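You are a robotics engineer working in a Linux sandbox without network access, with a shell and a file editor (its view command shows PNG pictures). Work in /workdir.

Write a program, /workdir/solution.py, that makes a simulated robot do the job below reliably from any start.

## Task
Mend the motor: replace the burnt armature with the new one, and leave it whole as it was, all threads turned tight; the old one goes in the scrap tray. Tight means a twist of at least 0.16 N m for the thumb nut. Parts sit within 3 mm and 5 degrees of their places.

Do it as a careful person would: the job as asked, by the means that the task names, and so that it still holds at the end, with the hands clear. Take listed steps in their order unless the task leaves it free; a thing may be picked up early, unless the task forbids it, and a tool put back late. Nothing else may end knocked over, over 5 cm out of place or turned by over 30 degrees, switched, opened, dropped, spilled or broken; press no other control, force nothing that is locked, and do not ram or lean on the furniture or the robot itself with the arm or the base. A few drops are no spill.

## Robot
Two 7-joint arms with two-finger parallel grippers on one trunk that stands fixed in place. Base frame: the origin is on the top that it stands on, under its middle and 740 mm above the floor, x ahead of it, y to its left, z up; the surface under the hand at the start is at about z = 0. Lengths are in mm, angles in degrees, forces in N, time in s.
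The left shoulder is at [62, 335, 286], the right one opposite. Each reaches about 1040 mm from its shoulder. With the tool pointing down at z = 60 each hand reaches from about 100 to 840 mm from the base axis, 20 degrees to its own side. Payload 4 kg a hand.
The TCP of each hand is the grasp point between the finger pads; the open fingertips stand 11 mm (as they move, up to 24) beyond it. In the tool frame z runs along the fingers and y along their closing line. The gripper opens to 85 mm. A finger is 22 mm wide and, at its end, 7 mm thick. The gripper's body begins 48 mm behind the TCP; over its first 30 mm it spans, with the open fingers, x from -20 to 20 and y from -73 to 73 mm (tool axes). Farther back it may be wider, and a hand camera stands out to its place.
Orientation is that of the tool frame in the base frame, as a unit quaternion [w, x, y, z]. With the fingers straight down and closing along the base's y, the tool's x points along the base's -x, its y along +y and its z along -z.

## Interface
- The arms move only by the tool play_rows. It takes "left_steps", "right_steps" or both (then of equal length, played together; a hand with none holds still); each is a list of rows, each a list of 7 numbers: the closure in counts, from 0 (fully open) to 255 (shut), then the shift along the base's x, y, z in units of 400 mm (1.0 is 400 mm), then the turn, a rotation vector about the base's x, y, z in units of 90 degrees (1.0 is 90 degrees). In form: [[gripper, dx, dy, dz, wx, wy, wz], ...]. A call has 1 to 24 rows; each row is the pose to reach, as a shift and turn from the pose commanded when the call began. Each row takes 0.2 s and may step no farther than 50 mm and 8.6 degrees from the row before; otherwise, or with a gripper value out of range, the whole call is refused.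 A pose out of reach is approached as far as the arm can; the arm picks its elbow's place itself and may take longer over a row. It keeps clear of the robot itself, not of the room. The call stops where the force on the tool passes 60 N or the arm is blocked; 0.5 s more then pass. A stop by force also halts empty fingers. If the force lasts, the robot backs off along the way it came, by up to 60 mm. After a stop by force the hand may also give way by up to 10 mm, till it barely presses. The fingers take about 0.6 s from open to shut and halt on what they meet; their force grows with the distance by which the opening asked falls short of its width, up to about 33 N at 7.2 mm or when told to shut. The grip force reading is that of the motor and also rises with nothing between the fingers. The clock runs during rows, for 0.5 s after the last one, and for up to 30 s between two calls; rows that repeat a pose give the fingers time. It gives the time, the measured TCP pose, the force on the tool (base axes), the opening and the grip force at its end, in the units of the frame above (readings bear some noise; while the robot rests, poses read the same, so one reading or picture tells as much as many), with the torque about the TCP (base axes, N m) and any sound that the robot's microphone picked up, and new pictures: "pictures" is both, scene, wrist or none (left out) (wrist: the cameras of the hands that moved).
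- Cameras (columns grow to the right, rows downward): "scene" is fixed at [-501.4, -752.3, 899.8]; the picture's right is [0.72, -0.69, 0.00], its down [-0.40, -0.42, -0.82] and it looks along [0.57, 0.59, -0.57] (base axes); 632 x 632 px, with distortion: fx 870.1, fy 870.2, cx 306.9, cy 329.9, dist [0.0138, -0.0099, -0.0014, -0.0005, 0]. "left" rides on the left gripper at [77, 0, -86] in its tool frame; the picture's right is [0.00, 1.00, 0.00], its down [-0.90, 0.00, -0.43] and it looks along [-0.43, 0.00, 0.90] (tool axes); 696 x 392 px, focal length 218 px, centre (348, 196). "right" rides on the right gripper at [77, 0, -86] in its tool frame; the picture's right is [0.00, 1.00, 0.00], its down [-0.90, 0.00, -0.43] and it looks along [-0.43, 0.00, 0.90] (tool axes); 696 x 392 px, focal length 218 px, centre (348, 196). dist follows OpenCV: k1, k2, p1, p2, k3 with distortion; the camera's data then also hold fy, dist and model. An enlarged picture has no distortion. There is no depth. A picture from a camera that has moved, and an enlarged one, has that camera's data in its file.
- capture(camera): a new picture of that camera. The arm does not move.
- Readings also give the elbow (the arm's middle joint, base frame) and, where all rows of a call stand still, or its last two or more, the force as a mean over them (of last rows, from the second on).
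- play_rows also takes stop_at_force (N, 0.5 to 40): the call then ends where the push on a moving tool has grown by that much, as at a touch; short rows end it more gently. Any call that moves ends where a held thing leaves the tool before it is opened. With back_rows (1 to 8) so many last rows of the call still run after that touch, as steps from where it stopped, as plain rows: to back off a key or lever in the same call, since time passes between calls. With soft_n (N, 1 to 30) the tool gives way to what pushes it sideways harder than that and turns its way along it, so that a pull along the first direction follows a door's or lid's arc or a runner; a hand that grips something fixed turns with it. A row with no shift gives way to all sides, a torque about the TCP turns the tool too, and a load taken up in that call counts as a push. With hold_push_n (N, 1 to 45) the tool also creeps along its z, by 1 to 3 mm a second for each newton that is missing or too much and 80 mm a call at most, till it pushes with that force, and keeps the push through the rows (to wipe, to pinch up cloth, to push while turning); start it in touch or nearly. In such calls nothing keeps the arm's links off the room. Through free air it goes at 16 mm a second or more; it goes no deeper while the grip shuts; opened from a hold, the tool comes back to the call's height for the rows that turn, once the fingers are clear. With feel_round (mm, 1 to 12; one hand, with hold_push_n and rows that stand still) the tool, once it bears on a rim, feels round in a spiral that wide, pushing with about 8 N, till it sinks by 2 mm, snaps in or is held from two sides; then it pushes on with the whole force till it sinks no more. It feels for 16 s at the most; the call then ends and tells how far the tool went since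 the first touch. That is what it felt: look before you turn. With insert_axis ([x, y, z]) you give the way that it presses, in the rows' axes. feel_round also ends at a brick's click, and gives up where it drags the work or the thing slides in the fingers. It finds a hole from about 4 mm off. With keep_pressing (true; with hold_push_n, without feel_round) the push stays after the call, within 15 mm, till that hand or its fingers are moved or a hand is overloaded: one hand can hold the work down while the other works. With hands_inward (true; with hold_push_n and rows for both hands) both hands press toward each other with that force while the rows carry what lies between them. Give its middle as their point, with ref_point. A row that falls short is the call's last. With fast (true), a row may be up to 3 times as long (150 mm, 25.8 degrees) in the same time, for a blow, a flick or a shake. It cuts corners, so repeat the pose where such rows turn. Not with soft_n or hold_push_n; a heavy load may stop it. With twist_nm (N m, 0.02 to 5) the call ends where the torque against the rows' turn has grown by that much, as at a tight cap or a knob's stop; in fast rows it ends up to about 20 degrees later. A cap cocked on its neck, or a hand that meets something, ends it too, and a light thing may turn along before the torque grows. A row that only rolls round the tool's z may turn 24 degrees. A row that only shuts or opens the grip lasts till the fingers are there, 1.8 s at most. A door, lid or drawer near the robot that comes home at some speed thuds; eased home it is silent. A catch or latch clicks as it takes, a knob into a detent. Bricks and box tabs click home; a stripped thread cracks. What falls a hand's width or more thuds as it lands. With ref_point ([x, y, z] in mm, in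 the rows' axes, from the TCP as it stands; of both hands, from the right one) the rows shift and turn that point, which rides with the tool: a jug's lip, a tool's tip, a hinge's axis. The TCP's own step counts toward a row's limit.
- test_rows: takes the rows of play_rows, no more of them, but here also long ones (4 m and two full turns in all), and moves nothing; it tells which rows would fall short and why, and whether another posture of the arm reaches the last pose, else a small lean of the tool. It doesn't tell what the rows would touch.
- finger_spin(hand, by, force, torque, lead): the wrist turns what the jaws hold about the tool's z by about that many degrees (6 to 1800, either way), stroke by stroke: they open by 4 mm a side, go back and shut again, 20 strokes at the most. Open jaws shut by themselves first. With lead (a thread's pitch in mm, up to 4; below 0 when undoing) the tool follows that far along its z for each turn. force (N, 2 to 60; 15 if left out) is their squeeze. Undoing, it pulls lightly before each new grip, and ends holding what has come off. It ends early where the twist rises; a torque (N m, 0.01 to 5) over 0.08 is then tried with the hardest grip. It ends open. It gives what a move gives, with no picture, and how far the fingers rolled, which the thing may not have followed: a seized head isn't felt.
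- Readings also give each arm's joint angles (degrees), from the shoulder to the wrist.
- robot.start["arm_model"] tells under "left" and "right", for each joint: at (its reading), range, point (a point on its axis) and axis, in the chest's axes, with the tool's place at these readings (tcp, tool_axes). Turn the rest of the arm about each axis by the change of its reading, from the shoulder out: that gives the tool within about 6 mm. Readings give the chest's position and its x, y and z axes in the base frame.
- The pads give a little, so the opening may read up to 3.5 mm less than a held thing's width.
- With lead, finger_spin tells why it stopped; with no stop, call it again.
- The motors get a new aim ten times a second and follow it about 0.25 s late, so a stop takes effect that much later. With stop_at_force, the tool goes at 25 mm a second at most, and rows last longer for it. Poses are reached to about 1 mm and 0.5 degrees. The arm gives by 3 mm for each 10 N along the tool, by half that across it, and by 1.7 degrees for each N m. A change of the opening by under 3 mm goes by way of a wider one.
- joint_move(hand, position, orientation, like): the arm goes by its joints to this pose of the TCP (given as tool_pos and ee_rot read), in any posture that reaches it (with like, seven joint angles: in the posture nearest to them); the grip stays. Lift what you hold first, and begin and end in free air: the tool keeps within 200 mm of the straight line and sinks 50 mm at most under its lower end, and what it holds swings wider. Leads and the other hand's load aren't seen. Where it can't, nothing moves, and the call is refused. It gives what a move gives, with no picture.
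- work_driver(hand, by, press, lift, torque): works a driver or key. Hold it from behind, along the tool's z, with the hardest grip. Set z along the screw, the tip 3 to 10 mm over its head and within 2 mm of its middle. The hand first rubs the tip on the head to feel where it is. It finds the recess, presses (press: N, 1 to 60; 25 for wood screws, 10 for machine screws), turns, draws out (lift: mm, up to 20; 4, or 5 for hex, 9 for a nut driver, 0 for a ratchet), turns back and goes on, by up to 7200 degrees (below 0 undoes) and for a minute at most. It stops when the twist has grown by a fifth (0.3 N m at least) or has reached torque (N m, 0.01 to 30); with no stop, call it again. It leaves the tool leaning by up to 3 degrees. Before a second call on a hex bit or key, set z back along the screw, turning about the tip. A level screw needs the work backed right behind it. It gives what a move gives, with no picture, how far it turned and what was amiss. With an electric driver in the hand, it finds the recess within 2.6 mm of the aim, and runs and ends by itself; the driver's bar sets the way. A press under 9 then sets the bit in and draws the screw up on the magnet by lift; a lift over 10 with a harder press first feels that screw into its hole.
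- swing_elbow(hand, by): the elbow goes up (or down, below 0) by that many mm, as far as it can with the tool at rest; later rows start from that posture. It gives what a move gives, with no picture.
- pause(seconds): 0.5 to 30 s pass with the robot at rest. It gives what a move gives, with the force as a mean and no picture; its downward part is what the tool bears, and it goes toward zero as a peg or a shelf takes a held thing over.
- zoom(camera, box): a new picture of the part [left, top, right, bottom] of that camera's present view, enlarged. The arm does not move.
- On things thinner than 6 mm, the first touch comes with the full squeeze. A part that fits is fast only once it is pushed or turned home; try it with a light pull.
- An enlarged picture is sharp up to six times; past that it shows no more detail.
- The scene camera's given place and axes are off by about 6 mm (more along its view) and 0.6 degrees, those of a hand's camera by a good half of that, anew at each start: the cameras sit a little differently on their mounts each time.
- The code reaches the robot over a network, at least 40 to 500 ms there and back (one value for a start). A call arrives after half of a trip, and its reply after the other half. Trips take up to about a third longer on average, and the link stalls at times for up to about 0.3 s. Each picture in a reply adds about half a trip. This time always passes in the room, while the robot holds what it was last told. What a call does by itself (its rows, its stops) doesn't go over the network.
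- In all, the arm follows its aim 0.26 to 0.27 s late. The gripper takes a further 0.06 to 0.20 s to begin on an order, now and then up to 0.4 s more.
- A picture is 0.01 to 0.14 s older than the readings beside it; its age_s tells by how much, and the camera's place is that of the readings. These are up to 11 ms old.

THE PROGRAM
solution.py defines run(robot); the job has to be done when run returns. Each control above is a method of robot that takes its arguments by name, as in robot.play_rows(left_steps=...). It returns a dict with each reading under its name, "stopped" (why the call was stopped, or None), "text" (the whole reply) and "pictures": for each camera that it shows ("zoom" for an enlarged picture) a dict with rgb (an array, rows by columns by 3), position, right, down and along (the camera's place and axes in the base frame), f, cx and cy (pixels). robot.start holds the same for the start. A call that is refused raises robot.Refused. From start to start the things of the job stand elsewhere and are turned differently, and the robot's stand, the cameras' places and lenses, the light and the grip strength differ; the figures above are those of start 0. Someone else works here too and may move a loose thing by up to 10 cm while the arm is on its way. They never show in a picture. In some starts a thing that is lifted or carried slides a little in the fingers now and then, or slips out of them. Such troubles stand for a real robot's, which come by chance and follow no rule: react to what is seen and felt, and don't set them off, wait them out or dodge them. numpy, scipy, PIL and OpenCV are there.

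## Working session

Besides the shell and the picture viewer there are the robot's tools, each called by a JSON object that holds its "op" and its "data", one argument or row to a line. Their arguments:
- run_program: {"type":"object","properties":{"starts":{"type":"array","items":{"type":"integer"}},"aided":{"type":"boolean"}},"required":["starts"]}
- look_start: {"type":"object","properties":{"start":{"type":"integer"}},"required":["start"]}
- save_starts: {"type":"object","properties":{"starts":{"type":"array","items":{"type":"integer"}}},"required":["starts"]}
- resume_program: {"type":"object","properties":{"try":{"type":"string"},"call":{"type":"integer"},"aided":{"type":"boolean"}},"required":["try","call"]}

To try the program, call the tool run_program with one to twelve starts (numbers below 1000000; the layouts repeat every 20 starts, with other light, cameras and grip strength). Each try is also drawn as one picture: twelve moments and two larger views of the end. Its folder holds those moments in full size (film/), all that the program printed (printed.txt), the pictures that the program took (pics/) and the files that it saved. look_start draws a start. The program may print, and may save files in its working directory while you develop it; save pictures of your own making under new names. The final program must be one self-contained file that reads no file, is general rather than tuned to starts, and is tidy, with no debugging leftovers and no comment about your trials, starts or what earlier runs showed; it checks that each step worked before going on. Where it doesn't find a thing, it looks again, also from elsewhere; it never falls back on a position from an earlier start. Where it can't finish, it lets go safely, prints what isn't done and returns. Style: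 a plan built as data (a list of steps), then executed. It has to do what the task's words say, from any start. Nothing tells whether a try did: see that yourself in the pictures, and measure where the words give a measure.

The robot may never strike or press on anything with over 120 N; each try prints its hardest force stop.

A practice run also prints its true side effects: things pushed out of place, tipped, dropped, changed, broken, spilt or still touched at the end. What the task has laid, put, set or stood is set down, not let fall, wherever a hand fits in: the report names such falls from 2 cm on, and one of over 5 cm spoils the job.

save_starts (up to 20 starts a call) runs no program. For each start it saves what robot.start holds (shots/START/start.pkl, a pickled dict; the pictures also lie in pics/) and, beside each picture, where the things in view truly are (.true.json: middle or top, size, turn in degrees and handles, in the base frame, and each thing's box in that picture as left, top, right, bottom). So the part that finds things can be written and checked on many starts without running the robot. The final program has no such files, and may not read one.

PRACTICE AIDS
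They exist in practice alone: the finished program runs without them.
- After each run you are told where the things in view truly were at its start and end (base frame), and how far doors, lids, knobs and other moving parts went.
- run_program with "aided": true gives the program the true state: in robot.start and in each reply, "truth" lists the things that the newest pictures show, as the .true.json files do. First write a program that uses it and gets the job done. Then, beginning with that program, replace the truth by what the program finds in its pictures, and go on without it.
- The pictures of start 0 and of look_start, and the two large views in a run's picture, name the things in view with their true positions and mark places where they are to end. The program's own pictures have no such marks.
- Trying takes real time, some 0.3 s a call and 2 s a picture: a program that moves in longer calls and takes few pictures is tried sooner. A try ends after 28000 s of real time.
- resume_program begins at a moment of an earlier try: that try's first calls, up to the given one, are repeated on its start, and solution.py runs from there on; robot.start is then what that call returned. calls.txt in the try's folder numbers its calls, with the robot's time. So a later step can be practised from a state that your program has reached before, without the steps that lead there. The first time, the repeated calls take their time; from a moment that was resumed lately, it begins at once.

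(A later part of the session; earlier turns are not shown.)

```bash
cd /workdir && cat dev/p2_vision.py
```

```text
# ---------------------------------------------------------------------------------------------
# Seeing. A pose is [x, y, z, yaw, pitch, roll] of a thing's foot.
# ---------------------------------------------------------------------------------------------

MOUNT_STIFFNESS = np.array([0.4, 0.4, 0.4, 6, 6, 6])     # how far the given place of a camera is trusted


def pose_at(point, yaw=0.0):
    return np.array([point[X], point[Y], point[Z], yaw, 0, 0], float)


def attitude(pose):
    return Rotation.from_euler("ZYX", pose[YAW:], degrees=True)


def placed(pose, points):
    return attitude(pose).apply(points) + pose[:3]


def circle(radius, z, x=0.0, y=0.0, count=32, arc=(0, 360)):
    """Edge points, each with its direction: rows of [x, y, z, dx, dy, dz]."""
    angles = np.linspace(*arc, 2 * count + 1)[1::2]
    return np.array([[*(radius * level(angle) + [x, y, z]), *level(angle + 90)] for angle in angles])


def segment(start, end, count):
    way = np.subtract(end, start) / np.linalg.norm(np.subtract(end, start))
    return np.array([[*point, *way] for point in np.linspace(start, end, count)])


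def hoop(radius, x, z):
    """The top of a circle round a level axis that runs along x at height z."""
    return circle(radius, x, z, count=10, arc=(-70, 70))[:, [2, 1, 0, 5, 4, 3]]


def rectangle(length, width, z, spacing=4):
    x, y = length / 2, width / 2
    return np.vstack([mirrored(segment((2 - x, y, z), (x - 2, y, z), length // spacing), Y),
                      mirrored(segment((x, 2 - y, z), (x, y - 2, z), width // spacing + 2), X)])


def mirrored(edges, axis):
    flip = np.ones(6)
    flip[[axis, axis + 3]] = -1
    return np.vstack([edges, edges * flip])


def shifted(edges, by):
    return edges + [*by, 0, 0, 0]


def pitched(edges, angle):
    return Rotation.from_euler("y", angle, degrees=True).apply(edges.reshape(-1, 3)).reshape(-1, 6)


def grid(middle, reach, step, z):
    """Level points round middle, as an array of x by y by 3."""
    xs, ys = (middle[k] + step * np.arange(-int(reach[k] / step), int(reach[k] / step) + 1) for k in (X, Y))
    return np.stack(np.broadcast_arrays(xs[:, None], ys[None, :], float(z)), axis=2)


class View:
    """An enlarged picture of a hand's camera (these have no distortion), placed by the tool's reading."""

    def __init__(self, picture, arm):
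        self.arm, self.tcp, self.tool_axes = arm, arm.pos, arm.turn.as_matrix()
        self.focal, self.middle = picture["f"], np.array([picture["cx"], picture["cy"]]) - 0.5
        self.rgb = cv2.GaussianBlur(picture["rgb"].astype(np.float32), (0, 0), 0.8)

    def project(self, points, mount=None):
        local = in_camera(points, self.tcp, self.tool_axes, self.arm.mount if mount is None else mount)
        return self.middle + self.focal * local[..., :2] / np.maximum(local[..., 2:], 1.0)

    def scale(self, point):
        """Pixels to a millimetre there."""
        return self.focal / max(in_camera(point, self.tcp, self.tool_axes, self.arm.mount)[Z], 1.0)

    def colours(self, points, grain=0.0):
        """The colours at an array of points, averaged over about grain mm; nan outside the picture."""
        blur = 0.4 * grain * self.scale(points.reshape(-1, 3).mean(axis=0))
        return sample(cv2.GaussianBlur(self.rgb, (0, 0), min(blur, 8)) if blur > 0.5 else self.rgb,
                      self.project(points))

    def tints(self, points, grain):
        """How much redder, brighter and bluer the points look than most of the picture, which is the mat."""
        ratios = np.log((self.colours(points, grain) + 4) / (np.median(self.rgb[::4, ::4], axis=(0, 1)) + 4))
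        red, green, blue = np.moveaxis(ratios, -1, 0)
        return red - green, green, blue - green

    def shows_mat(self, points):
        redder, brighter, bluer = self.tints(points, 3.0)
        return (redder < 0.17) & (redder + bluer < 0.14) & (bluer > -0.25) & (brighter < 0.5) & (brighter > -1.2)

    def edge_field(self, points, step):
        """On a level grid: how surely there is an edge, as a complex number with twice its bearing."""
        rgb = self.colours(points, step)
        along_x, along_y = (cv2.Sobel(rgb, cv2.CV_32F, k, 1 - k, scale=1 / 8) for k in (0, 1))
        slope = along_x + 1j * along_y
        weight = 1 / ((np.abs(slope) ** 2).sum(axis=2) + (4 + 2 * step) ** 2)
        return (weight * (slope ** 2).sum(axis=2)).astype(np.complex64)

    def match_edges(self, pose, edges, reach):
        """For each edge point: the strongest edge within reach across it, its normal and its weight."""
        points, ways = placed(pose, edges[:, :3]), attitude(pose).apply(edges[:, 3:])
        pixels = self.project(points)
        along = self.project(points + 0.1 * ways) - pixels
        normals = along[:, ::-1] * [-1, 1] / np.linalg.norm(along, axis=1, keepdims=True)
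        scale = self.scale(points.mean(axis=0))
        span = int(4 * max(reach * scale, 2.0)) + 3
        offsets = np.arange(-span, span + 1) / 4
        profiles = sample(self.rgb, pixels[:, None] + offsets[None, :, None] * normals[:, None])
        slopes = np.nan_to_num(np.linalg.norm(profiles[:, 6:] - profiles[:, :-6], axis=2)) / 1.5
        best = slopes.argmax(axis=1)
        inside = (best > 0) & (best < slopes.shape[1] - 1) & ~np.isnan(profiles).any(axis=(1, 2))
        weights = inside * np.clip((slopes.max(axis=1) - 2) / 8, 0, 1)
        return pixels + offsets[3 + best, None] * normals, normals / scale, weights

    def misses(self, pose, edges, match, mount=None):
        """How far the edge points lie beside their matches, in mm."""
        targets, normals, _ = match
        return ((self.project(placed(pose, edges[:, :3]), mount) - targets) * normals).sum(axis=1)


def sample(image, pixels):
    return cv2.remap(image, pixels.astype(np.float32), None, cv2.INTER_LINEAR,
                     borderMode=cv2.BORDER_CONSTANT, borderValue=[np.nan] * 3)


# Tints: each tells how surely the points show it, from 0 to 1.

def red(view, points, step):
    return np.clip((view.tints(points, step)[0] - 0.1) / 0.2, 0, 1)


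def golden(view, points, step):
    """Brass or bright copper."""
    redder, _, bluer = view.tints(points, step)
    return np.clip((redder / 4 - bluer - 0.12) / 0.15, 0, 1)


def dull(view, points, step):
    return 1 - golden(view, points, step)


def steely(view, points, step):
    return ~view.shows_mat(points) * np.clip((0.4 - view.tints(points, step)[0]) / 0.1, 0, 1)


@dataclass
class Shape:
    """How a thing looks in its own frame: its edges, and spots that have a tint."""
    edges: np.ndarray
    spots: np.ndarray = None
    tint: Callable = red


def search(views, shape, middle, reach, step, yaws=(0.0,), avoid=()):
    """The level pose within reach of middle where the shape shows best in the views, and its score (1 at most)."""
    edges, spots = shape.edges, np.empty((0, 6)) if shape.spots is None else shape.spots
    margin = int(np.linalg.norm(np.vstack([edges, spots])[:, :2], axis=1).max() / step) + 2
    places = grid(middle, reach, step, middle[Z])
    rows, columns = places.shape[:2]

    def layer(field, z):
        """A field at this height, as a mean over the views that show each place."""
        wide = np.array([rows // 2 + margin + 0.5, columns // 2 + margin + 0.5]) * step
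        values = np.array([field(view, grid(middle, wide, step, middle[Z] + z), step) for view in views])
        counts = np.maximum((~np.isnan(values)).sum(axis=0), min(len(views), 2))
        return np.nansum(values, axis=0) / counts.astype(np.float32)

    def mean_over(points, yaw, fields, factors):
        cells = np.rint(turned(yaw).apply(points[:, :3])[:, :2] / step).astype(int) + margin
        return sum((fields[z][i:i + rows, j:j + columns] * factor).real
                   for (i, j), z, factor in zip(cells, points[:, Z].round(), factors)) / len(points)

    edge_layers = {z: layer(View.edge_field, z) for z in set(edges[:, Z].round())}
    tint_layers = {z: layer(shape.tint, z) for z in set(spots[:, Z].round())}
    best = (None, -np.inf)
    for yaw in yaws:
        ways = turned(yaw).apply(edges[:, 3:])
        score = mean_over(edges, yaw, edge_layers, ((ways[:, Y] + 1j * ways[:, X]) ** 2).astype(np.complex64))
        if len(spots):
            score *= mean_over(spots, yaw, tint_layers, np.ones(len(spots), np.float32))
        for point in avoid:
            score[np.linalg.norm(places[..., :2] - point[:2], axis=2) < 15] = -1
        peak = np.unravel_index(score.argmax(), score.shape)
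        if score[peak] > best[1]:
            best = (pose_at(places[peak], yaw), float(score[peak]))
    return best


def search_heights(views, shape, middle, reach, step, yaws):
    """The same for cameras that are not gauged yet, which misjudge heights."""
    return max((search(views, shape, middle[:3] + lift * UP, reach, step, yaws) for lift in (-10, -5, 0, 5, 10)),
               key=lambda found: found[1])


def refine(views, edges, pose, free, reaches=(1.0, 0.6)):
    """Fits the free parts of the pose to the edges. Returns it with the share of edge points that agree."""
    free = list(free)

    def with_values(values):
        trial = pose.copy()
        trial[free] = values
        return trial

    for reach in reaches:
        matches = [view.match_edges(pose, edges, reach) for view in views]
        start = pose[free]
        fit = least_squares(lambda values: np.concatenate(
            [view.misses(with_values(values), edges, match) * match[2] for view, match in zip(views, matches)]
            + [0.02 * (values - start)]), start, loss="cauchy", f_scale=reach / 3)
        pose = with_values(fit.x)
    agree = [(np.abs(view.misses(pose, edges, match)) < reaches[-1] / 2) & (match[2] > 0.2)
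             for view, match in zip(views, matches)]
    return pose, float(np.mean(agree))


def fit_mount(views, shape, pose):
    """Finds how a camera sits on its hand, and the level pose of a thing that all its views show.

    Returns the mount, the pose and the share of edge points that agree.
    """
    given, edges = views[0].arm.mount, shape.edges
    matches = []
    for view in views:
        seen, _ = search_heights([view], shape, pose, (16, 16), 0.7, pose[YAW] + np.arange(-6, 7, 2))
        seen, _ = refine([view], edges, seen, (X, Y, Z, YAW), (2.0, 1.2, 0.8))
        matches.append(view.match_edges(seen, edges, 0.6))
    weights = np.concatenate([match[2] for match in matches])

    def level_pose(values):
        return pose_at([values[6], values[7], pose[Z]], values[8])

    def misses(values):
        return np.concatenate([view.misses(level_pose(values), edges, match, values[:6])
                               for view, match in zip(views, matches)])

    values = least_squares(lambda trial: np.append(weights * misses(trial), MOUNT_STIFFNESS * (trial[:6] - given)),
                           np.append(given, pose[[X, Y, YAW]])).x
    return values[:6], level_pose(values), float(np.mean((np.abs(misses(values)) < 0.6) & (weights > 0.2)))
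```

```bash
cd /workdir && sed -n 1,450p dev/p3_job.py
```

```text
# ---------------------------------------------------------------------------------------------
# The things of the job
# ---------------------------------------------------------------------------------------------

STUD_OFFSET, STUD_TOP, MOTOR_TOP = 36.0, 143.0, 146.0
HOUSING_TOP = 128.0     # a part whose top is higher rests on or in the motor
BRACKET_SEAT, NUT_SEAT, ARMATURE_SEAT = 122.0, 132.0, 16.0
NUT_LOOSE = 138.5       # the foot of a nut that rests on the start of the thread
THREAD_PITCH = 1.0
TIGHT = 0.25            # well over the 0.16 asked for
TRAY_HALF, TRAY_RIM, TRAY_FLOOR = np.array([85.0, 50.0]), 28.0, 4.0
SHAFT_RADIUS, CORE_RADIUS = 4.0, 17.5
CORE_END, PINCH = 22.0, 97.0    # from an armature's tip: where its core begins, and where the pads hold it
CORE_MIDDLE = 52.0              # where they take a lying one
PAD_END, PAD_HALF = 22.0, 11.0  # how far a closed pad reaches beyond the TCP, and to either side
RECOGNISED = 0.55               # the share of a thing's edges that a picture has to show

NUT_EDGES = np.vstack([circle(11.9, 14), circle(3.45, 14, count=20)])
BOSS_EDGES = np.vstack([circle(10.7, 14), circle(8.45, 14), circle(4.7, 14, count=20)])
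PLATE_EDGES = np.vstack([rectangle(96, 26, 10), mirrored(circle(3.4, 10, STUD_OFFSET, count=20), X)])
ARMATURE_EDGES = np.vstack([circle(11.3, 103.7, count=40), circle(3.95, 117, count=20)])
LYING_EDGES = shifted(mirrored(np.vstack(      # round the middle of its core, with x toward the tip
    [segment((-start, radius, 0), (-end, radius, 0), count)
     for start, end, radius, count in ((2, 12, 3.8, 4), (37, 68, 17, 10), (88, 102, 11, 7), (107, 116, 3.8, 4))]
    + [segment((-along, 0.7, radius - 0.2), (-along, 4.5, radius - 0.4), 4)
       for along, radius in ((34.5, 17), (69.5, 17), (103.7, 11))]), Y), (CORE_MIDDLE, 0, CORE_RADIUS))

MOTOR = Shape(np.vstack([mirrored(shifted(NUT_EDGES, (STUD_OFFSET, 0, NUT_SEAT)), X),
                         shifted(BOSS_EDGES, (0, 0, BRACKET_SEAT)),
                         mirrored(segment((-22, 13, NUT_SEAT), (22, 13, NUT_SEAT), 12), Y)]))
MOTOR_BASE = np.vstack([rectangle(92, 66, 12, 10), rectangle(136, 24, 6, 16)])
TRAY = Shape(np.vstack([mirrored(segment((-70, 49, TRAY_RIM), (70, 49, TRAY_RIM), 28), Y),
                        mirrored(segment((84, -35, TRAY_RIM), (84, 35, TRAY_RIM), 20), X)]),
             mirrored(mirrored(segment((10, 35, 15), (70, 35, 15), 5), X), Y))


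@dataclass(eq=False)
class Kind:
    """A sort of part, in one way of resting."""
    edges: np.ndarray
    spots: np.ndarray       # points on it that show its tint
    period: float           # it looks the same after this turn; 0 if it is round
    height: float
    radius: float
    grip_z: float           # the TCP's height over its foot
    width: float            # between the pads
    entry: float = 0.0      # the height of its foot where it begins to enter its seat
    push: float = 0.0       # what it takes to seat it
    leeway: float = 0.9     # how far to either side of its edges they are looked for
    rolled: "Kind" = None   # if it has fallen: how it rests after a quarter turn that takes its x down
    swerve: float = 0.0     # and by how much its yaw then differs

    @property
    def free(self):
        """What there is to measure of its pose."""
        return (X, Y, YAW) if self.period else (X, Y)

    @property
    def opening(self):
        """That of fingers that come down round it."""
        return self.width + 16

    def look(self, arm, pose, reach):
        low, high = self.edges[:, :3].min(axis=0), self.edges[:, :3].max(axis=0)
        return arm.look(placed(pose, (low + high) / 2), (high - low).max() / 2 + reach + 6)

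    def fit(self, views, pose, reach, swing):
        """Its best pose in the views, within reach and swing of the given one, and the share of edges that agree."""
        yaws = pose[YAW] + (np.arange(-swing, swing + 1, 1.5) if self.period else np.zeros(1))
        pose, _ = search(views, Shape(self.edges), pose, (reach, reach), 0.5, yaws)
        return refine(views, self.edges, pose, self.free, (1.3 * self.leeway, self.leeway))

    def fit_askew(self, views, pose):
        """Its best pose if it is perched on something, higher than the given pose and at any slant."""
        slant, fits = np.degrees(np.arctan(13 / self.radius)), []
        yaws = pose[YAW] + (np.arange(-9, 10, 3) if self.period else np.arange(0, 180, 20))
        for lift, pitch in ((0, 0), (10, 0), (20, 0), (6, -slant), (6, slant)):
            start, _ = search(views, Shape(pitched(self.edges, pitch)), pose[:3] + lift * UP, (14, 14), 1.0, yaws)
            start[PITCH] = pitch
            fits.append(refine(views, self.edges, start, range(6), (4, 3, 2, 1.3 * self.leeway, self.leeway)))
        return max(fits, key=lambda fit: fit[1])[0]

    def agreement(self, views, pose):
        """The share of its edges that the views show in this pose, or a little beside it."""
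        return np.mean([refine([view], self.edges, pose, (X, Y), (1.6 * self.leeway, self.leeway))[1]
                        for view in views])

    def measure(self, view, pose, reach):
        """Its pose in the view, if it is about as given; else None."""
        pose, agree = self.fit([view], pose, reach, 9)
        return pose if agree > RECOGNISED else None


NUT = Kind(NUT_EDGES, circle(8, 14, count=8), period=0, height=14, radius=12, grip_z=28, width=23.6,
           entry=STUD_TOP, push=4)
NUT_ON_RIM = Kind(np.vstack([mirrored(hoop(11.7, 4.8, 12), X), hoop(7.3, 8.8, 12),
                             mirrored(segment((-3.5, 11.7, 12), (3.5, 11.7, 12), 5), Y)]),
                  segment((0, -6, 22), (0, 6, 22), 4), period=360, height=24, radius=14, grip_z=28, width=23.6,
                  leeway=1.2, rolled=NUT)
NUT_FLIPPED = Kind(np.vstack([circle(11.9, 10, count=24), circle(7.2, 14), circle(3.6, 14, count=12)]),
                   circle(9, 10, count=8), period=0, height=14, radius=12, grip_z=26, width=23.6, rolled=NUT_ON_RIM)

BRACKET = Kind(np.vstack([PLATE_EDGES, BOSS_EDGES]), mirrored(segment((15, 0, 10), (28, 0, 10), 4), X), period=180,
               height=14, radius=50, grip_z=25, width=26, entry=STUD_TOP, push=6)
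BRACKET_ON_END = Kind(rectangle(10, 26, 96, 2), segment((0, -9, 96), (0, 9, 96), 4), period=180, height=96, radius=14,
                      grip_z=100, width=26, rolled=BRACKET)
BRACKET_FLIPPED = Kind(np.vstack([shifted(PLATE_EDGES, (0, 0, 4)), circle(4.7, 14, count=20)]), BRACKET.spots,
                       period=180, height=14, radius=50, grip_z=27, width=26, rolled=BRACKET_ON_END)
BRACKET_ON_SIDE = Kind(np.vstack([shifted(rectangle(96, 10, 26), (0, -2, 0)), segment((-6, 7, 22), (6, 7, 22), 10)]),
                       segment((-40, -2, 26), (40, -2, 26), 8), period=360, height=26, radius=50, grip_z=28, width=12,
                       rolled=BRACKET_ON_END, swerve=-90)

ARMATURE = Kind(ARMATURE_EDGES, np.vstack([circle(8, 103.7, count=8), circle(13, 78, count=8)]), period=0,
                height=118, radius=18, grip_z=112, width=22.7, entry=95, push=10)
LYING = Kind(LYING_EDGES, np.vstack([segment((-49, 0, 29), (-22, 0, 29), 6), segment((21, 0, 31), (28, 0, 31), 2)]),
             period=360, height=35, radius=60, grip_z=30.5, width=34.5, leeway=1.8, rolled=ARMATURE)


@dataclass(eq=False)
class Part:
    name: str
    kinds: tuple                # the ways in which it may rest, the proper one first
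    tint: Callable
    kind: Kind = None
    home: np.ndarray = None     # its pose in the whole motor
    pose: np.ndarray = None     # where it was last seen or put
    lost: bool = False
    holder: Arm = None
    in_hand: float = 0.0        # its yaw from the holder's heading
    below: float = 0.0          # its foot under the holder's TCP
    barred: list = field(default_factory=list)      # (place, heading) of a hand that got nowhere with it

    def __post_init__(self):
        self.kind = self.kinds[0]

    @property
    def on_bench(self):
        return not self.holder and not self.lost and self.pose is not None and self.top[Z] < HOUSING_TOP

    @property
    def top(self):
        return self.pose[:3] + self.kind.height * UP

    @property
    def carry_z(self):
        return MOTOR_TOP + 16 + self.kind.grip_z

    @property
    def outline(self):
        return placed(self.pose, self.kind.edges[:, :3])

    @property
    def askew(self):
        return bool(self.pose[PITCH:].any())

    def is_barred(self, point, heading):
        return self.on_bench and any(apart(point, place) < 8 and abs(wrap(heading - way, 180)) < 40
                                     for place, way in self.barred)

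    def recognise(self, views, kind, near):
        """Whether the views show this part about as guessed. If so, notes how and where it rests."""
        kinds = self.kinds if near[Z] + kind.height < HOUSING_TOP else [kind]
        flat = [(kind, kind.fit(views, near, 12, kind.period / 2)[0]) for kind in kinds]
        slanted = [(kind, kind.fit_askew(views, pose)) for kind, pose in flat[:2]]
        perched = [(kind, pose) for kind, pose in slanted
                   if (placed(pose, kind.edges[:, :3]) - kind.edges[:, :3])[:, Z].max() > near[Z] + 5]
        fits = []
        for kind, pose in flat + perched:
            agree = kind.agreement(views, pose)
            tint = np.nan_to_num([self.tint(view, placed(pose, kind.spots[:, :3])[None], 1.5) for view in views])
            if min(agree, tint.mean()) > RECOGNISED:
                fits.append((agree - pose[PITCH:].any() * kind.leeway / 6, kind, pose))     # a slant must fit better
        if not fits:
            return False
        _, kind, pose = max(fits, key=lambda fit: fit[0])
        self.kind, self.pose, self.lost = kind, pose, False
        return True


def pinch_point(tip, heading, tilt):
    """Where an armature is pinched while it lies over by tilt, away from heading, having stood upright on tip.

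    It rocks first on the rim of its shaft, then on the rim of its core.
    """
    sin, cos = np.sin(np.radians(tilt)), np.cos(np.radians(tilt))
    rims = [(PINCH, SHAFT_RADIUS, SHAFT_RADIUS),
            (PINCH - CORE_END, CORE_RADIUS, SHAFT_RADIUS + np.hypot(CORE_END, CORE_RADIUS - SHAFT_RADIUS))]
    height, back = max((along * cos + radius * sin, pivot + along * sin - radius * cos)
                       for along, radius, pivot in rims)
    return tip - back * level(heading) + height * UP


def tipping_point(tip, heading, lean, tilt):
    """The TCP for that, with the tool leaning toward heading."""
    return pinch_point(tip, heading, tilt) - tool_turn(heading, lean).apply([0, 0, ARMATURE.grip_z - PINCH])


# ---------------------------------------------------------------------------------------------
# Room for the hand
# ---------------------------------------------------------------------------------------------

BENCH_MIDDLE, BENCH_REACH, CELL = np.array([290.0, 0.0, 0.0]), (260.0, 420.0), 5.0


def column(point, radius, top):
    """Points on the outside of an upright cylinder."""
    return np.vstack([circle(radius, z, point[X], point[Y], count=12)[:, :3] for z in np.arange(top, 0, -15)])


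def crowding(obstacles, point, turn, opening, depth):
    """How much the obstacle points crowd a hand that needs depth before and behind its pads; 0 if all are clear."""
    local = turn.inv().apply(obstacles[np.linalg.norm(obstacles - point, axis=1) < 330] - point)
    pad = opening / 2
    boxes = [(-depth, depth, pad + 10, 24), (-20, 20, pad + 20, 6), (-20, 20, pad + 34, -8),
             (-40, 40, 73, -40), (0, 100, 35, -62)]     # in the tool's axes: x from and to, y either way, z up to
    distance = np.min([np.linalg.norm(np.maximum(0, [np.maximum(back - local[:, X], local[:, X] - front),
                                                     np.abs(local[:, Y]) - half, local[:, Z] - end]), axis=0)
                       for back, front, half, end in boxes], axis=0)
    return float((np.maximum(0, 1 - distance / 20) ** 3).sum())


class Bench:
    """What stands where, as last seen."""

    def __init__(self):
        self.cells = grid(BENCH_MIDDLE, BENCH_REACH, CELL, 0.0)
        self.heights = np.zeros(self.cells.shape[:2])
        self.motor = self.tray = None
        self.nuts = [Part(name, (NUT, NUT_FLIPPED, NUT_ON_RIM), golden) for name in ("first nut", "second nut")]
        self.bracket = Part("end bracket", (BRACKET, BRACKET_FLIPPED, BRACKET_ON_SIDE, BRACKET_ON_END), steely)
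        self.burnt = Part("burnt armature", (ARMATURE, LYING), dull)
        self.new = Part("new armature", (ARMATURE, LYING), golden)
        self.parts = [*self.nuts, self.bracket, self.burnt, self.new]

    def set_motor(self, pose):
        self.motor = pose
        seats = [(self.nuts[0], -STUD_OFFSET, NUT_SEAT), (self.nuts[1], STUD_OFFSET, NUT_SEAT),
                 (self.bracket, 0, BRACKET_SEAT), (self.burnt, 0, ARMATURE_SEAT), (self.new, 0, ARMATURE_SEAT)]
        for part, along, z in seats:
            part.home = pose_at(placed(pose, [along, 0, z]), pose[YAW])
            if part is not self.new:
                part.pose = part.home

    def held_by(self, arm):
        return next((part for part in self.parts if part.holder is arm), None)

    def loose(self, but=None):
        return [part for part in self.parts if part.on_bench and part is not but]

    def distances(self, point):
        return np.linalg.norm(self.cells[..., :2] - point[:2], axis=2)

    def within(self, point, radius):
        return self.distances(point) < radius

    def in_tray(self, points, margin=0.0):
        local = (points[..., :3] - self.tray[:3]) @ turned(self.tray[YAW]).as_matrix()
        return (np.abs(local[..., :2]) < TRAY_HALF + margin).all(axis=-1)

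    def resting(self, pose):
        """The pose, set level on the mat or on the floor of the tray."""
        return pose_at(at_height(pose, TRAY_FLOOR * self.in_tray(pose)), pose[YAW])

    def carve(self, views):
        """Heights from several views: nothing stands where any of them sees through to the mat."""
        self.heights[:] = 0
        standing = np.ones(self.heights.shape, bool)
        for z in range(0, 260, 20):
            standing &= ~np.any([view.shows_mat(self.cells + z * UP) for view in views], axis=0)
            self.heights += 20 * standing
        self.heights[self.within(self.motor, 62) | self.in_tray(self.cells, 8)] = 1

    def obstacles(self, target):
        """Points on everything that the hand must miss when it goes for the target part."""
        cells = self.cells[::2, ::2]
        heights = self.heights[::2, ::2] * (KDTree(target.outline[:, :2]).query(cells[..., :2])[0] > 20)
        points = [cells[heights >= z] + z * UP for z in range(20, 261, 20)]
        points += [column((0, 0), 55, 400), placed(self.tray, TRAY.edges[:, :3]),
                   column(self.motor, 30, 96), placed(self.motor, MOTOR_BASE[:, :3])]
        points += [column(nut.home, 10, STUD_TOP) for nut in self.nuts]
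        points += [column(part.pose, CORE_RADIUS, part.top[Z]) if part.kind is ARMATURE else part.outline[::4]
                   for part in self.loose(target)]
        return np.vstack(points)

    def free_spot(self, arm, part):
        """Bare mat near the motor, with room for the part and the hand. The best is kept for the bracket."""
        taken, tall = self.heights > 0, (self.heights > 90) | self.within(self.motor, 45)
        for other in self.loose():
            taken |= self.within(other.pose, other.kind.radius)
            if other.kind is ARMATURE:
                tall |= self.within(other.pose, 25)
        if part.kind is NUT and not self.bracket.on_bench:
            taken |= self.within(self.free_spot(arm, self.bracket), BRACKET.radius)
        room = np.minimum(distance_transform_edt(~taken) * CELL - part.kind.radius,
                          (distance_transform_edt(~tall) * CELL - 45) / 2)
        wanted, spread, handy = (70, 80, 460) if part.kind.rolled else (30, 0, 600)
        x, y, reach = self.cells[..., X], self.cells[..., Y], self.distances(arm.shoulder)
        merit = np.minimum(room, wanted) - 0.04 * self.distances(self.motor) - 0.3 * np.maximum(reach - handy, 0)
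        merit[(reach < 290) | (reach > 600) | (x < 175) | (x > 360 + spread) | (np.abs(y) > 310 + spread)] = -np.inf
        return self.cells[np.unravel_index(merit.argmax(), merit.shape)]


# ---------------------------------------------------------------------------------------------
# The job
# ---------------------------------------------------------------------------------------------

STROKE = 120.0          # a stroke on a nut runs from this far on one side of the wrist's middle to the other
STROKE_LEAD = 2 * STROKE / 360 * THREAD_PITCH
NUT_OPENING = NUT.width + 11
LIGHT_GRIP = ARMATURE.width - 3.5       # lets an armature swivel between the pads
HOVER = MOTOR_TOP + 44                  # a TCP height at which empty fingers clear the motor
LOOKOUT = 300.0                         # one at which they clear everything
OUTLOOKS = [((310, -250), (253, -50), (253, 150)), ((230, 190), (320, 30), (330, -140), (340, -330)),
            ((200, -100), (170, 40), (150, 200))]
SIDEWAYS = np.arange(-105, 106, 15)     # the rolls of the wrist that are tried for setting a part down
TIPPING = (50.0, -40.0)                 # the leans of a hand before and after it gives a part a quarter turn
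PUSH = 55                               # how far a part that lies against something is pushed
ATTEMPTS = 12


class Job:
    def __init__(self, robot):
        self.link = Link(robot)
        self.right, self.left = Arm(self.link, "right"), Arm(self.link, "left")
        self.bench = Bench()

    def use(self, arm):
        """Clears the other arm away, and readies this one."""
        (self.left if arm is self.right else self.right).park()
        if arm.elbow_has_sunk:
            arm.park()
        return arm

    # Finding things

    def outlooks(self):
        """Sets of pictures of the whole bench, each from other places than the one before."""
        arm = self.use(self.right)
        if not self.bench.held_by(arm):
            arm.park()
        for places in OUTLOOKS:
            views = []
            for place in places:
                arm.travel(at_height(place, 340), 0.0)
                views.append(arm.look(at_height(place, 0), 225))
            yield views

    def find_motor(self):
        for views in self.outlooks():
            pose, score = search_heights(views, MOTOR, BENCH_MIDDLE, BENCH_REACH, 2.0, np.arange(0, 180, 4))
            if score > 0.45:
                self.bench.set_motor(pose_at(at_height(pose, 0), pose[YAW]))
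                return
        raise Setback("the motor is not to be seen")

    def gauge(self, arm):
        """Measures the motor, and with it how this arm's camera sits."""
        motor, views = self.bench.motor, []
        self.use(arm).climb(LOOKOUT)
        for roll, z, back in ((-125, 310, 100), (-90, 185, 0), (-35, 210, 60), (30, 185, 0), (100, 300, 90)):
            heading = arm.azimuth(motor) + roll
            arm.travel(at_height(motor[:3] - back * level(heading), z), heading)
            views.append(arm.look(at_height(motor, MOTOR_TOP - 6), 56))
        mount, pose, agree = fit_mount(views, MOTOR, motor)
        if agree < 0.7:
            raise Setback("the pictures of the motor don't agree")
        arm.mount = mount
        self.bench.set_motor(pose)

    def surveys(self):
        """The sets of pictures that show the tray; with each, the tray and what else stands about are mapped."""
        for views in self.outlooks():
            tray, score = search(views, TRAY, BENCH_MIDDLE, BENCH_REACH, 2.0, np.arange(0, 180, 2))
            if score > 0.4:
                self.bench.tray = tray
                self.bench.carve(views)
                yield views

    def survey(self):
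        if next(self.surveys(), None) is None:
            raise Setback("the tray is not to be seen")

    def guesses(self, part):
        """How and where a part may rest: as it last did, or as the pictures of the bench suggest."""
        last_yaw = 0.0
        if part.pose is not None:
            last_yaw = part.pose[YAW]
            yield part.kind, self.bench.resting(part.pose) if part.top[Z] < HOUSING_TOP else part.pose
        for views in self.surveys():
            found = []
            for kind in part.kinds:
                avoid = [other.pose for other in self.bench.loose(part)]
                yaws = last_yaw + np.arange(-kind.period / 2, kind.period / 2 + 1, 3)
                for _ in range(4):
                    pose, score = search(views, Shape(kind.edges, kind.spots, part.tint), BENCH_MIDDLE, BENCH_REACH,
                                         1.5, yaws, avoid)
                    avoid.append(pose)
                    found.append((score, kind, pose))
            for score, kind, pose in sorted(found, key=lambda guess: -guess[0])[:8]:
                if score > 0.15:
                    yield kind, self.bench.resting(pose)

    def find(self, part):
        """Tries one guess after another with two looks from above."""
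        arm = self.use(self.right)
        for kind, pose in self.guesses(part):
            arm.climb(LOOKOUT)
            arm.opening, out, views = FULL_GAP, apart(pose, arm.shoulder), []
            back = out * np.cos(np.radians(30)) - np.sqrt(np.clip(out, 290, 520) ** 2 - (out / 2) ** 2)
            for heading in arm.azimuth(pose) + np.array([-30, 30]):
                arm.travel(at_height(pose[:3] - back * level(heading), LOOKOUT), heading)
                views.append(kind.look(arm, pose, 12))
            if part.recognise(views, kind, pose):
                return
        raise Setback(f"the {part.name} is not to be seen")

    def sight(self, arm, part, reach):
        """Measures a part that has to be within reach of where it is thought to be."""
        pose = part.pose if part.askew else part.kind.measure(part.kind.look(arm, part.pose, reach), part.pose, reach)
        if pose is None:
            part.lost = True
            raise Setback(f"the {part.name} is not where it was")
        part.pose = pose

    def sight_in_hand(self, part):
        """The pose of a held part, which may have slid down between the pads."""
        arm, kind = part.holder, part.kind
        gripped = pose_at(arm.pos - part.below * UP, arm.heading + part.in_hand)
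        view = kind.look(arm, gripped, 10)
        pose, _ = search([view], Shape(kind.edges), gripped, (16, 16), 0.5, [gripped[YAW]])
        slid, _ = refine([view], kind.edges, pose, (*kind.free, Z), (2.0, 1.2, 0.9))
        pose = kind.measure(view, slid if slid[Z] < gripped[Z] - 2 else pose, 4)
        if pose is None:
            raise Setback(f"the {part.name} does not sit in the fingers as it should")
        part.below = arm.pos[Z] - pose[Z]
        return pose

    def check_seat(self, arm, part):
        """Looks whether a part sits where it was put."""
        put = part.pose
        self.sight(arm, part, 5)
        if apart(part.pose, put) > 2.5:
            raise Setback(f"the {part.name} does not sit as it should")

    def check_tray(self, arm):
        tray = self.bench.tray
        _, score = search([arm.look(tray[:3], 110)], TRAY, tray, (6, 6), 1.5, tray[YAW] + np.arange(-4, 5, 2))
        if score < 0.25:
```

```bash
cd /workdir && sed -n 451,900p dev/p3_job.py
```

```text
            arm.rise(self.bench.burnt.carry_z)
            self.survey()
            raise Setback("the tray is not where it was")

    # Taking and putting

    def grips(self, arm, part, foot, headings, leans=(0.0,)):
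        """(cost, heading) for each heading at which the arm can work on a part there; room for the hand is cheap."""
        obstacles, kind, point = self.bench.obstacles(part), part.kind, foot[:3] + part.kind.grip_z * UP
        return [(sum(crowding(obstacles, point, tool_turn(heading, lean), kind.opening, kind.radius) for lean in leans)
                 + abs(arm.roll(point, heading)) / 400, heading) for heading in headings
                if all(arm.reaches(at_height(point, z), heading, lean) for z in (point[Z], HOVER) for lean in leans)
                and arm.reaches(at_height(point, part.carry_z), heading) and not part.is_barred(point, heading)]

    def roomy_heading(self, arm, part, foot, headings, leans=(0.0,)):
        choices = self.grips(arm, part, foot, headings, leans) or self.grips(arm, part, foot, headings)
        if not choices:
            raise Setback(f"the place for the {part.name} is out of reach")
        return min(choices)[1]

    def best_grip(self, part, leans=(0.0,)):
        """The cost, heading and arm of the best grip on a part. What is in the motor is gripped across the studs."""
        headings = part.pose[YAW] + np.arange(0, 360, 15 if part.on_bench and not part.kind.period else 180)
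        choices = [(np.inf, None, None)]
        for arm in (self.right, self.left):
            for cost, heading in self.grips(arm, part, part.pose, headings, leans):
                if part.kind is BRACKET:
                    cost += 2 * (abs(arm.roll(part.home, heading + part.home[YAW] - part.pose[YAW])) > ROLL_RANGE)
                if arm is self.left:
                    cost += 1000 if part is self.bench.burnt else 1
                choices.append((cost, heading, arm))
        return min(choices, key=lambda choice: choice[0])

    def pushes(self, part):
        """(cost, arm, heading, lean, start, end) for each push on a part; room for the hand and the part is cheap."""
        obstacles, outline = self.bench.obstacles(part), part.outline
        footprint, middle = KDTree(obstacles[:, :2]), at_height(outline.mean(axis=0), 6)
        for way in range(0, 360, 15):
            local = turned(-way).apply(outline - middle)
            tips = middle + np.outer(local[np.abs(local[:, Y]) < 18, X].min() + np.array([-18, 10, PUSH]), level(way))
            room = [footprint.query((outline + shift * level(way))[:, :2])[0].min() for shift in range(10, PUSH, 10)]
            out = apart(middle + PUSH * level(way), self.right.shoulder)
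            gain = 3 * np.log(1 + np.minimum(room, 40)).sum() - abs(out - np.clip(out, 280, 600)) / 4
            for arm, heading, lean in product((self.right, self.left), way + np.arange(0, 360, 90), (0, -20, 20)):
                turn = tool_turn(heading, lean)
                path = tips - turn.apply([0, 0, PAD_END])
                if (all(arm.reaches(point, heading, lean) for point in (*path, at_height(path[0], HOVER)))
                        and not part.is_barred(path[0], heading)):
                    cost = sum(crowding(obstacles, point, turn, 0, PAD_HALF) for point in path)
                    yield cost + (arm is self.left) + bool(lean) - gain, arm, heading, lean, path[0], path[-1]

    def push_clear(self, part):
        """Slides a part along the bench with shut fingertips."""
        best = min(self.pushes(part), key=lambda push: push[0], default=None)
        if not best:
            raise Setback(f"the {part.name} is out of reach")
        _, arm, heading, lean, start, end = best
        part.barred.append((start, heading))
        part.lost = True
        self.use(arm).rise(HOVER)
        arm.opening = 0
        arm.travel(at_height(start, HOVER), heading, lean)
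        arm.align(start, 1.5)
        if arm.feel(start[Z], 5.0, 4.0):
            arm.go(arm.aim + 2 * UP)
        if arm.pos[Z] - PAD_END < part.top[Z] - 3:
            arm.line(at_height(end, arm.aim[Z]), 4, stop_at_force=10.0)
            arm.go(arm.aim - 4 * level(bearing(end - start)))
        arm.rise(HOVER, 10)

    def approach(self, part, leans=(0.0,)):
        """Brings the better placed hand over a part, square to it. Returns its arm."""
        _, heading, arm = self.best_grip(part, leans)
        if not arm:
            raise Setback(f"the {part.name} is out of reach")
        self.use(arm).rise(HOVER)
        arm.opening = part.kind.opening
        arm.travel(at_height(part.pose, HOVER), heading)
        self.sight(arm, part, 12)
        twist = wrap(part.pose[YAW] - arm.heading, 180) if part.kind.period else 0.0
        arm.go(at_height(part.pose, HOVER), turn=turned(twist) * arm.aim_turn)
        return arm

    def descend(self, arm, part, z):
        part.barred.append((part.pose, arm.heading))
        if arm.feel(z, 6.0, 4.0):
            raise Setback(f"the hand met something at the {part.name}")
        part.barred.pop()

    def shut_on(self, arm, part):
        arm.grip(0)
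        if abs(arm.gap - part.kind.width) > 3:
            if arm.gap > 3:
                part.barred.append((part.pose, arm.heading))
            part.lost = True
            raise Setback(f"the fingers closed to {arm.gap:.0f} mm on the {part.name}")

    def reach_round(self, part):
        """Brings open fingers down round a part, looking as they go. Returns their arm."""
        arm = self.approach(part)
        self.descend(arm, part, part.top[Z] + 32)
        arm.align(part.pose[:3], 1.5)
        self.sight(arm, part, 4)
        self.descend(arm, part, part.pose[Z] + part.kind.grip_z)
        self.sight(arm, part, 4)
        arm.align(part.pose[:3])
        arm.grip(part.kind.width + 4)
        return arm

    def take(self, part):
        """Grips a part where it rests, and lifts it. Returns the arm that holds it."""
        if part.kind is NUT:
            self.unscrew(part)
        if not part.holder:
            if part.on_bench and (part.askew or self.best_grip(part)[0] == np.inf):
                self.push_clear(part)
                raise Setback(f"the {part.name} had to be pushed clear first")
            arm = self.reach_round(part)
            self.shut_on(arm, part)
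            if not self.lift(arm, part, 15.0):
                raise Setback(f"the {part.name} sticks in the motor")
        return part.holder

    def lift(self, arm, part, pull):
        """Lifts the part that the fingers have shut on, unless the motor holds it with more than pull."""
        start, in_motor = arm.aim, not part.on_bench
        part.holder, part.in_hand, part.below = arm, wrap(part.pose[YAW] - arm.heading), arm.pos[Z] - part.pose[Z]
        if in_motor and arm.feel(part.kind.entry + part.below + 6, pull, pull / 4):
            part.holder = None
            arm.go(start, 2)
            return False
        arm.rise(part.carry_z)
        self.check_hold(part)
        return True

    def check_hold(self, part):
        if part.holder.gap < part.kind.width - 5:
            raise Setback(f"the {part.name} has slipped out of the fingers")

    def carry(self, part, point, heading, lean=0.0):
        part.holder.travel(point, heading, lean)
        self.check_hold(part)

    def let_go(self, arm, part, pose):
        arm.grip(part.kind.width + 12)
        part.holder, part.pose, part.barred = None, pose, []

    def set_down(self, part, spot):
        """Lowers a part from over the spot till it rests there, and lets go."""
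        arm = part.holder
        arm.go(spot + (part.below + 20) * UP)
        self.check_hold(part)
        if not arm.feel(spot[Z] + part.below - 8, 3.0) or arm.pos[Z] > spot[Z] + part.below + 16:
            raise Setback(f"the {part.name} did not come to rest")
        self.let_go(arm, part, pose_at(at_height(arm.pos, spot[Z]), arm.heading + part.in_hand))
        arm.rise(HOVER)

    def lay_aside(self, part):
        """Sets a part down on bare mat; one that has fallen over, where there is room to set it right."""
        if part.on_bench:
            return
        arm = self.take(part)
        leans, stand_off = (TIPPING, 90) if part.kind.rolled else ((0.0,), 50)
        for _ in range(5):
            spot = self.bench.free_spot(arm, part)
            heading = self.roomy_heading(arm, part, spot, arm.azimuth(spot) + SIDEWAYS, leans)
            self.carry(part, at_height(spot - stand_off * level(heading), part.carry_z), heading)
            if arm.look(spot, 100).shows_mat(grid(spot, (30, 30), 3, 0)).mean() > 0.95:
                self.carry(part, at_height(spot, part.carry_z), heading)
                return self.set_down(part, spot)
            self.bench.heights[self.bench.within(spot, 45)] = 120
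        raise Setback("no bare place was found")

    def roll_over(self, part):
        """Takes a fallen part with the hand leaning one way, and sets it down with the hand leaning the other."""
        for tolerance in (2, 6):
            if part.askew or self.best_grip(part, TIPPING)[0] > tolerance:
                self.take(part)
                self.lay_aside(part)
        arm, kind = self.approach(part, TIPPING), part.kind
        backward = abs(wrap(part.pose[YAW] - arm.heading)) > 90
        before, after = (tool_turn(arm.heading, lean) for lean in (TIPPING[::-1] if backward else TIPPING))
        foot, beyond = pose_at(part.pose, arm.heading + 180 * backward + kind.swerve), [0, 0, 13]
        point = foot[:3] + kind.height / 2 * UP - before.apply(beyond)
        lowest = before.apply([[-PAD_HALF, 0, PAD_END], [PAD_HALF, 0, PAD_END]])[:, Z].min()
        arm.go(at_height(point, HOVER), turn=before)
        self.descend(arm, part, max(point[Z], foot[Z] - lowest + 2.5))
        part.lost = True
        self.shut_on(arm, part)
        arm.rise(110)
        arm.go(at_height(foot[:3] - after.apply(beyond), 110), turn=after)
        if not arm.feel(foot[Z] + 15, 3.0, 2.5):
            raise Setback(f"the {part.name} did not come to rest")
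        self.let_go(arm, part, foot)
        arm.go(arm.aim - after.apply([0, 0, 40]), 10)
        arm.go(at_height(foot, HOVER), turn=tool_turn(arm.heading))
        part.kind = kind.rolled
        self.find(part)
        if part.kind is not kind.rolled:
            raise Setback(f"the {part.name} did not stay as it was put")

    def seat(self, part):
        """Puts a part into its place in the motor; a nut comes to rest on the start of its thread."""
        if part.holder:
            self.lay_aside(part)
        while part.kind.rolled:
            self.roll_over(part)
        arm, kind = self.take(part), part.kind
        goal = pose_at(at_height(part.home, NUT_LOOSE if kind is NUT else part.home[Z]), part.home[YAW])
        heading = arm.azimuth(goal) if kind is NUT else goal[YAW] - (part.in_hand if kind.period else 0)
        if abs(arm.roll(goal, heading)) > (ROLL_RANGE if kind.period else 90):
            heading += 180
        part.pose = goal
        self.carry(part, at_height(goal, part.carry_z), heading)
        held = self.sight_in_hand(part)
        twist = turned(wrap(goal[YAW] - held[YAW], kind.period) if kind.period else 0)
        point = goal[:3] - twist.apply(held[:3] - arm.pos)
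        arm.go(at_height(point, arm.aim[Z]), turn=twist * arm.aim_turn)
        arm.align(point, 1.5)
        if not arm.feel(kind.entry + part.below + 4, 4.0, 4.0):
            arm.align(point)
            arm.feel(point[Z] - 5, kind.push, 1.5 if kind is NUT else 3.0)
        if arm.pos[Z] > point[Z] + 2.5:
            arm.play([(arm.opening, arm.aim, arm.aim_turn)] * 2, hold_push_n=8.0, feel_round=4.0)
        self.check_hold(part)
        if arm.pos[Z] > point[Z] + 2.5:
            raise Setback(f"the {part.name} did not go down to its seat")
        self.let_go(arm, part, goal)
        arm.rise(HOVER, 10)
        self.check_seat(arm, part)

    # The nuts

    def come_to_nut(self, nut, roll):
        """Brings the open fingers round a nut that is on its stud."""
        arm = self.use(self.right)
        arm.rise(HOVER)
        arm.opening = NUT_OPENING
        arm.travel(at_height(nut.home, HOVER), arm.azimuth(nut.home) + roll)
        self.sight(arm, nut, 5)
        arm.align(nut.home[:3], 1.5)
        self.descend(arm, nut, nut.pose[Z] + NUT.grip_z)
        arm.align(nut.home[:3])
        return arm

    def regrip(self, arm, nut, roll):
        """Opens the fingers, turns the wrist to roll and grips the nut anew."""
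        rows = [(NUT_OPENING, arm.aim, arm.aim_turn), *arm.rolling(NUT_OPENING, roll)]
        if arm.play([*rows, (0, *rows[-1][1:])]) or abs(arm.gap - NUT.width) > 3:
            raise Setback(f"the fingers did not get hold of the {nut.name}")

    def unscrew(self, nut):
        """Turns a nut off its thread, and lifts it off the stud."""
        if nut.holder or nut.on_bench:
            return
        arm = self.come_to_nut(nut, -STROKE)
        for _ in range(15):
            self.regrip(arm, nut, -STROKE)
            rise = min(STROKE_LEAD, NUT_LOOSE - nut.pose[Z])
            if arm.play(arm.rolling(0, STROKE, rise)):
                raise Setback(f"the {nut.name} would not turn")
            nut.pose = pose_at(at_height(nut.home, nut.pose[Z] + rise))
            if nut.pose[Z] > NUT_LOOSE - 1 and self.lift(arm, nut, 6.0):
                return
        raise Setback(f"the {nut.name} did not come off")

    def run_down(self, nut):
        """Turns a nut down its stud till it bears on the bracket."""
        arm = self.come_to_nut(nut, STROKE)
        for _ in range(14):
            self.regrip(arm, nut, STROKE)
            sink = min(STROKE_LEAD, nut.pose[Z] - NUT_SEAT)
            if arm.play(arm.rolling(0, -STROKE, -sink), twist_nm=0.15):
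                nut.pose = nut.home
                return arm
            nut.pose = pose_at(at_height(nut.home, nut.pose[Z] - sink))
        raise Setback(f"the {nut.name} did not run down")

    def tighten(self, nut):
        """Runs a nut down and turns it on in small steps, reading the twist after each."""
        if nut.holder or nut.on_bench:
            self.seat(nut)
        arm = self.run_down(nut)
        arm.grip(NUT_OPENING)
        arm.align(nut.home[:3], 0.8)
        self.regrip(arm, nut, 60)
        twists = [0.0]
        while np.mean(twists[-2:]) < TIGHT and (len(twists) < 12 or np.mean(twists[-6:]) < 0.19):
            if arm.roll(arm.aim, arm.heading) < -STROKE:
                raise Setback(f"the {nut.name} did not get tight")
            arm.play([(0, arm.aim, turned(-4) * arm.aim_turn)])
            twists.append(arm.read("torque")[Z])
        arm.grip(NUT_OPENING)
        arm.rise(HOVER)
        self.check_seat(arm, nut)

    # The burnt armature

    def way_into_tray(self, arm, lean):
        """Which way the burnt armature is to point when it lies, and where its tip is to stand."""
        bench, choices = self.bench, []
        obstacles = bench.obstacles(bench.burnt)
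        for swing in (0, 180, -12, 12, 168, 192):
            for aside in (0, -8, 8):
                heading = bench.tray[YAW] + swing
                tip = placed(bench.tray, [0, aside, TRAY_FLOOR]) + 62 * level(heading)
                points = [tipping_point(tip, heading, lean, tilt) for tilt in (lean, 55, 88)]
                if all(arm.reaches(point, heading, lean)
                       for point in (*points, at_height(points[0], bench.burnt.carry_z))):
                    cost = sum(crowding(obstacles, point, tool_turn(heading, lean), ARMATURE.opening, ARMATURE.radius)
                               for point in points)
                    cost += abs(aside) / 20 + abs(wrap(swing, 180)) / 25 + abs(arm.roll(points[0], heading)) / 200
                    choices.append((cost, heading, tip))
        if not choices:
            raise Setback("the tray is out of reach")
        return min(choices, key=lambda choice: choice[0])[1:]

    def lay_in_tray(self, part):
        """Stands an armature's tip on the floor of the tray, and lets it lie over in a light grip."""
        arm, lean = self.take(part), 22.0
        heading, tip = self.way_into_tray(arm, lean)
        start = tipping_point(tip, heading, lean, lean)
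        self.carry(part, at_height(start, part.carry_z), heading, lean)
        for lift in (55, 18):
            self.check_tray(arm)
            arm.go(start + lift * UP)
        self.check_hold(part)
        self.check_tray(arm)
        if not arm.feel(start[Z] - 10, 2.5, 2.0):
            raise Setback("the floor of the tray was not felt")
        slid = max(arm.pos[Z] - start[Z] - 1, 0)
        arm.grip(LIGHT_GRIP)
        arm.play([(arm.opening, tipping_point(tip, heading, lean, tilt) + slid * UP, arm.aim_turn)
                  for tilt in np.linspace(lean, 86, 24)], stop_at_force=8.0)
        self.let_go(arm, part, pose_at(placed(pose_at(pinch_point(tip, heading, 90), heading),
                                              [PINCH - CORE_MIDDLE, 0, -CORE_RADIUS]), heading))
        part.kind = LYING
        arm.go(arm.aim - arm.aim_turn.apply([0, 0, 50]), 10)
        arm.climb(LOOKOUT)

    def lift_into_tray(self, part):
        """Takes an armature that has fallen over to the tray as it lies."""
        arm, tray = self.take(part), self.bench.tray
        heading = self.roomy_heading(arm, part, tray, tray[YAW] + np.array([0, 180]))
        self.carry(part, at_height(tray, part.carry_z), heading)
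        self.check_tray(arm)
        self.set_down(part, at_height(tray, TRAY_FLOOR))

    def scrap(self, part):
        """Lays an armature in the tray, and looks whether it lies there."""
        def lies_in_tray():
            return part.on_bench and part.kind is LYING and self.bench.in_tray(part.outline).all()

        if not lies_in_tray():
            (self.lift_into_tray if part.kind is LYING else self.lay_in_tray)(part)
            self.find(part)
        if not lies_in_tray():
            raise Setback(f"the {part.name} does not lie in the tray")

    # The whole

    def back_off(self):
        """Fingers that carry nothing open, and the hands rise clear."""
        for arm in (self.right, self.left):
            part = self.bench.held_by(arm)
            if part and arm.gap < part.kind.width - 5:
                part.holder, part.lost = None, True
            if part and part.holder:
                arm.rise(part.carry_z, 10)
                continue
            if arm.opening < NUT_OPENING:
                arm.grip(max(arm.gap + 11, NUT_OPENING))
            arm.rise(HOVER, 10)
            arm.climb(LOOKOUT)

    def recover(self):
        self.back_off()
        for part in self.bench.parts:
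            if part.lost:
                self.find(part)

    def clear(self):
        """Sets down what is still held, and takes the hands away."""
        self.back_off()
        for part in self.bench.parts:
            if part.holder:
                self.lay_aside(part)
        for arm in (self.right, self.left):
            arm.park()

    def plan(self):
        bench = self.bench
        first, second = bench.nuts
        return [
            ("find the motor", self.find_motor),
            ("gauge the left camera", self.gauge, self.left),
            ("gauge the right camera", self.gauge, self.right),
            ("find the new armature", self.find, bench.new),
            ("unscrew the first nut", self.unscrew, first),
            ("lay the first nut aside", self.lay_aside, first),
            ("unscrew the second nut", self.unscrew, second),
            ("lay the second nut aside", self.lay_aside, second),
            ("lay the end bracket aside", self.lay_aside, bench.bracket),
            ("look at the new armature again", self.find, bench.new),
            ("look over the bench", self.survey),
            ("put the burnt armature in the tray", self.scrap, bench.burnt),
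            ("put the new armature in", self.seat, bench.new),
            ("put the end bracket on", self.seat, bench.bracket),
            ("set the first nut on its stud", self.seat, first),
            ("tighten the first nut", self.tighten, first),
            ("set the second nut on its stud", self.seat, second),
            ("tighten the second nut", self.tighten, second),
            ("take the hands away", self.clear),
        ]


def carry_out(robot, name, action, mend):
    """Tries a step till it works, mending in between. Tells whether it did."""
    for attempt in range(ATTEMPTS):
        try:
            if attempt:
                mend()
            action()
            return True
        except (Setback, robot.Refused) as trouble:
            print(f"{name}: {trouble}")
    return False


def run(robot):
    job = Job(robot)
    plan = job.plan()
    for number, (name, step, *arguments) in enumerate(plan):
        if not carry_out(robot, name, partial(step, *arguments), job.recover):
            carry_out(robot, "let go safely", job.clear, job.back_off)
            print("Not done:", "; ".join(entry[0] for entry in plan[number:]))
            return
    print("The motor is mended.")
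```

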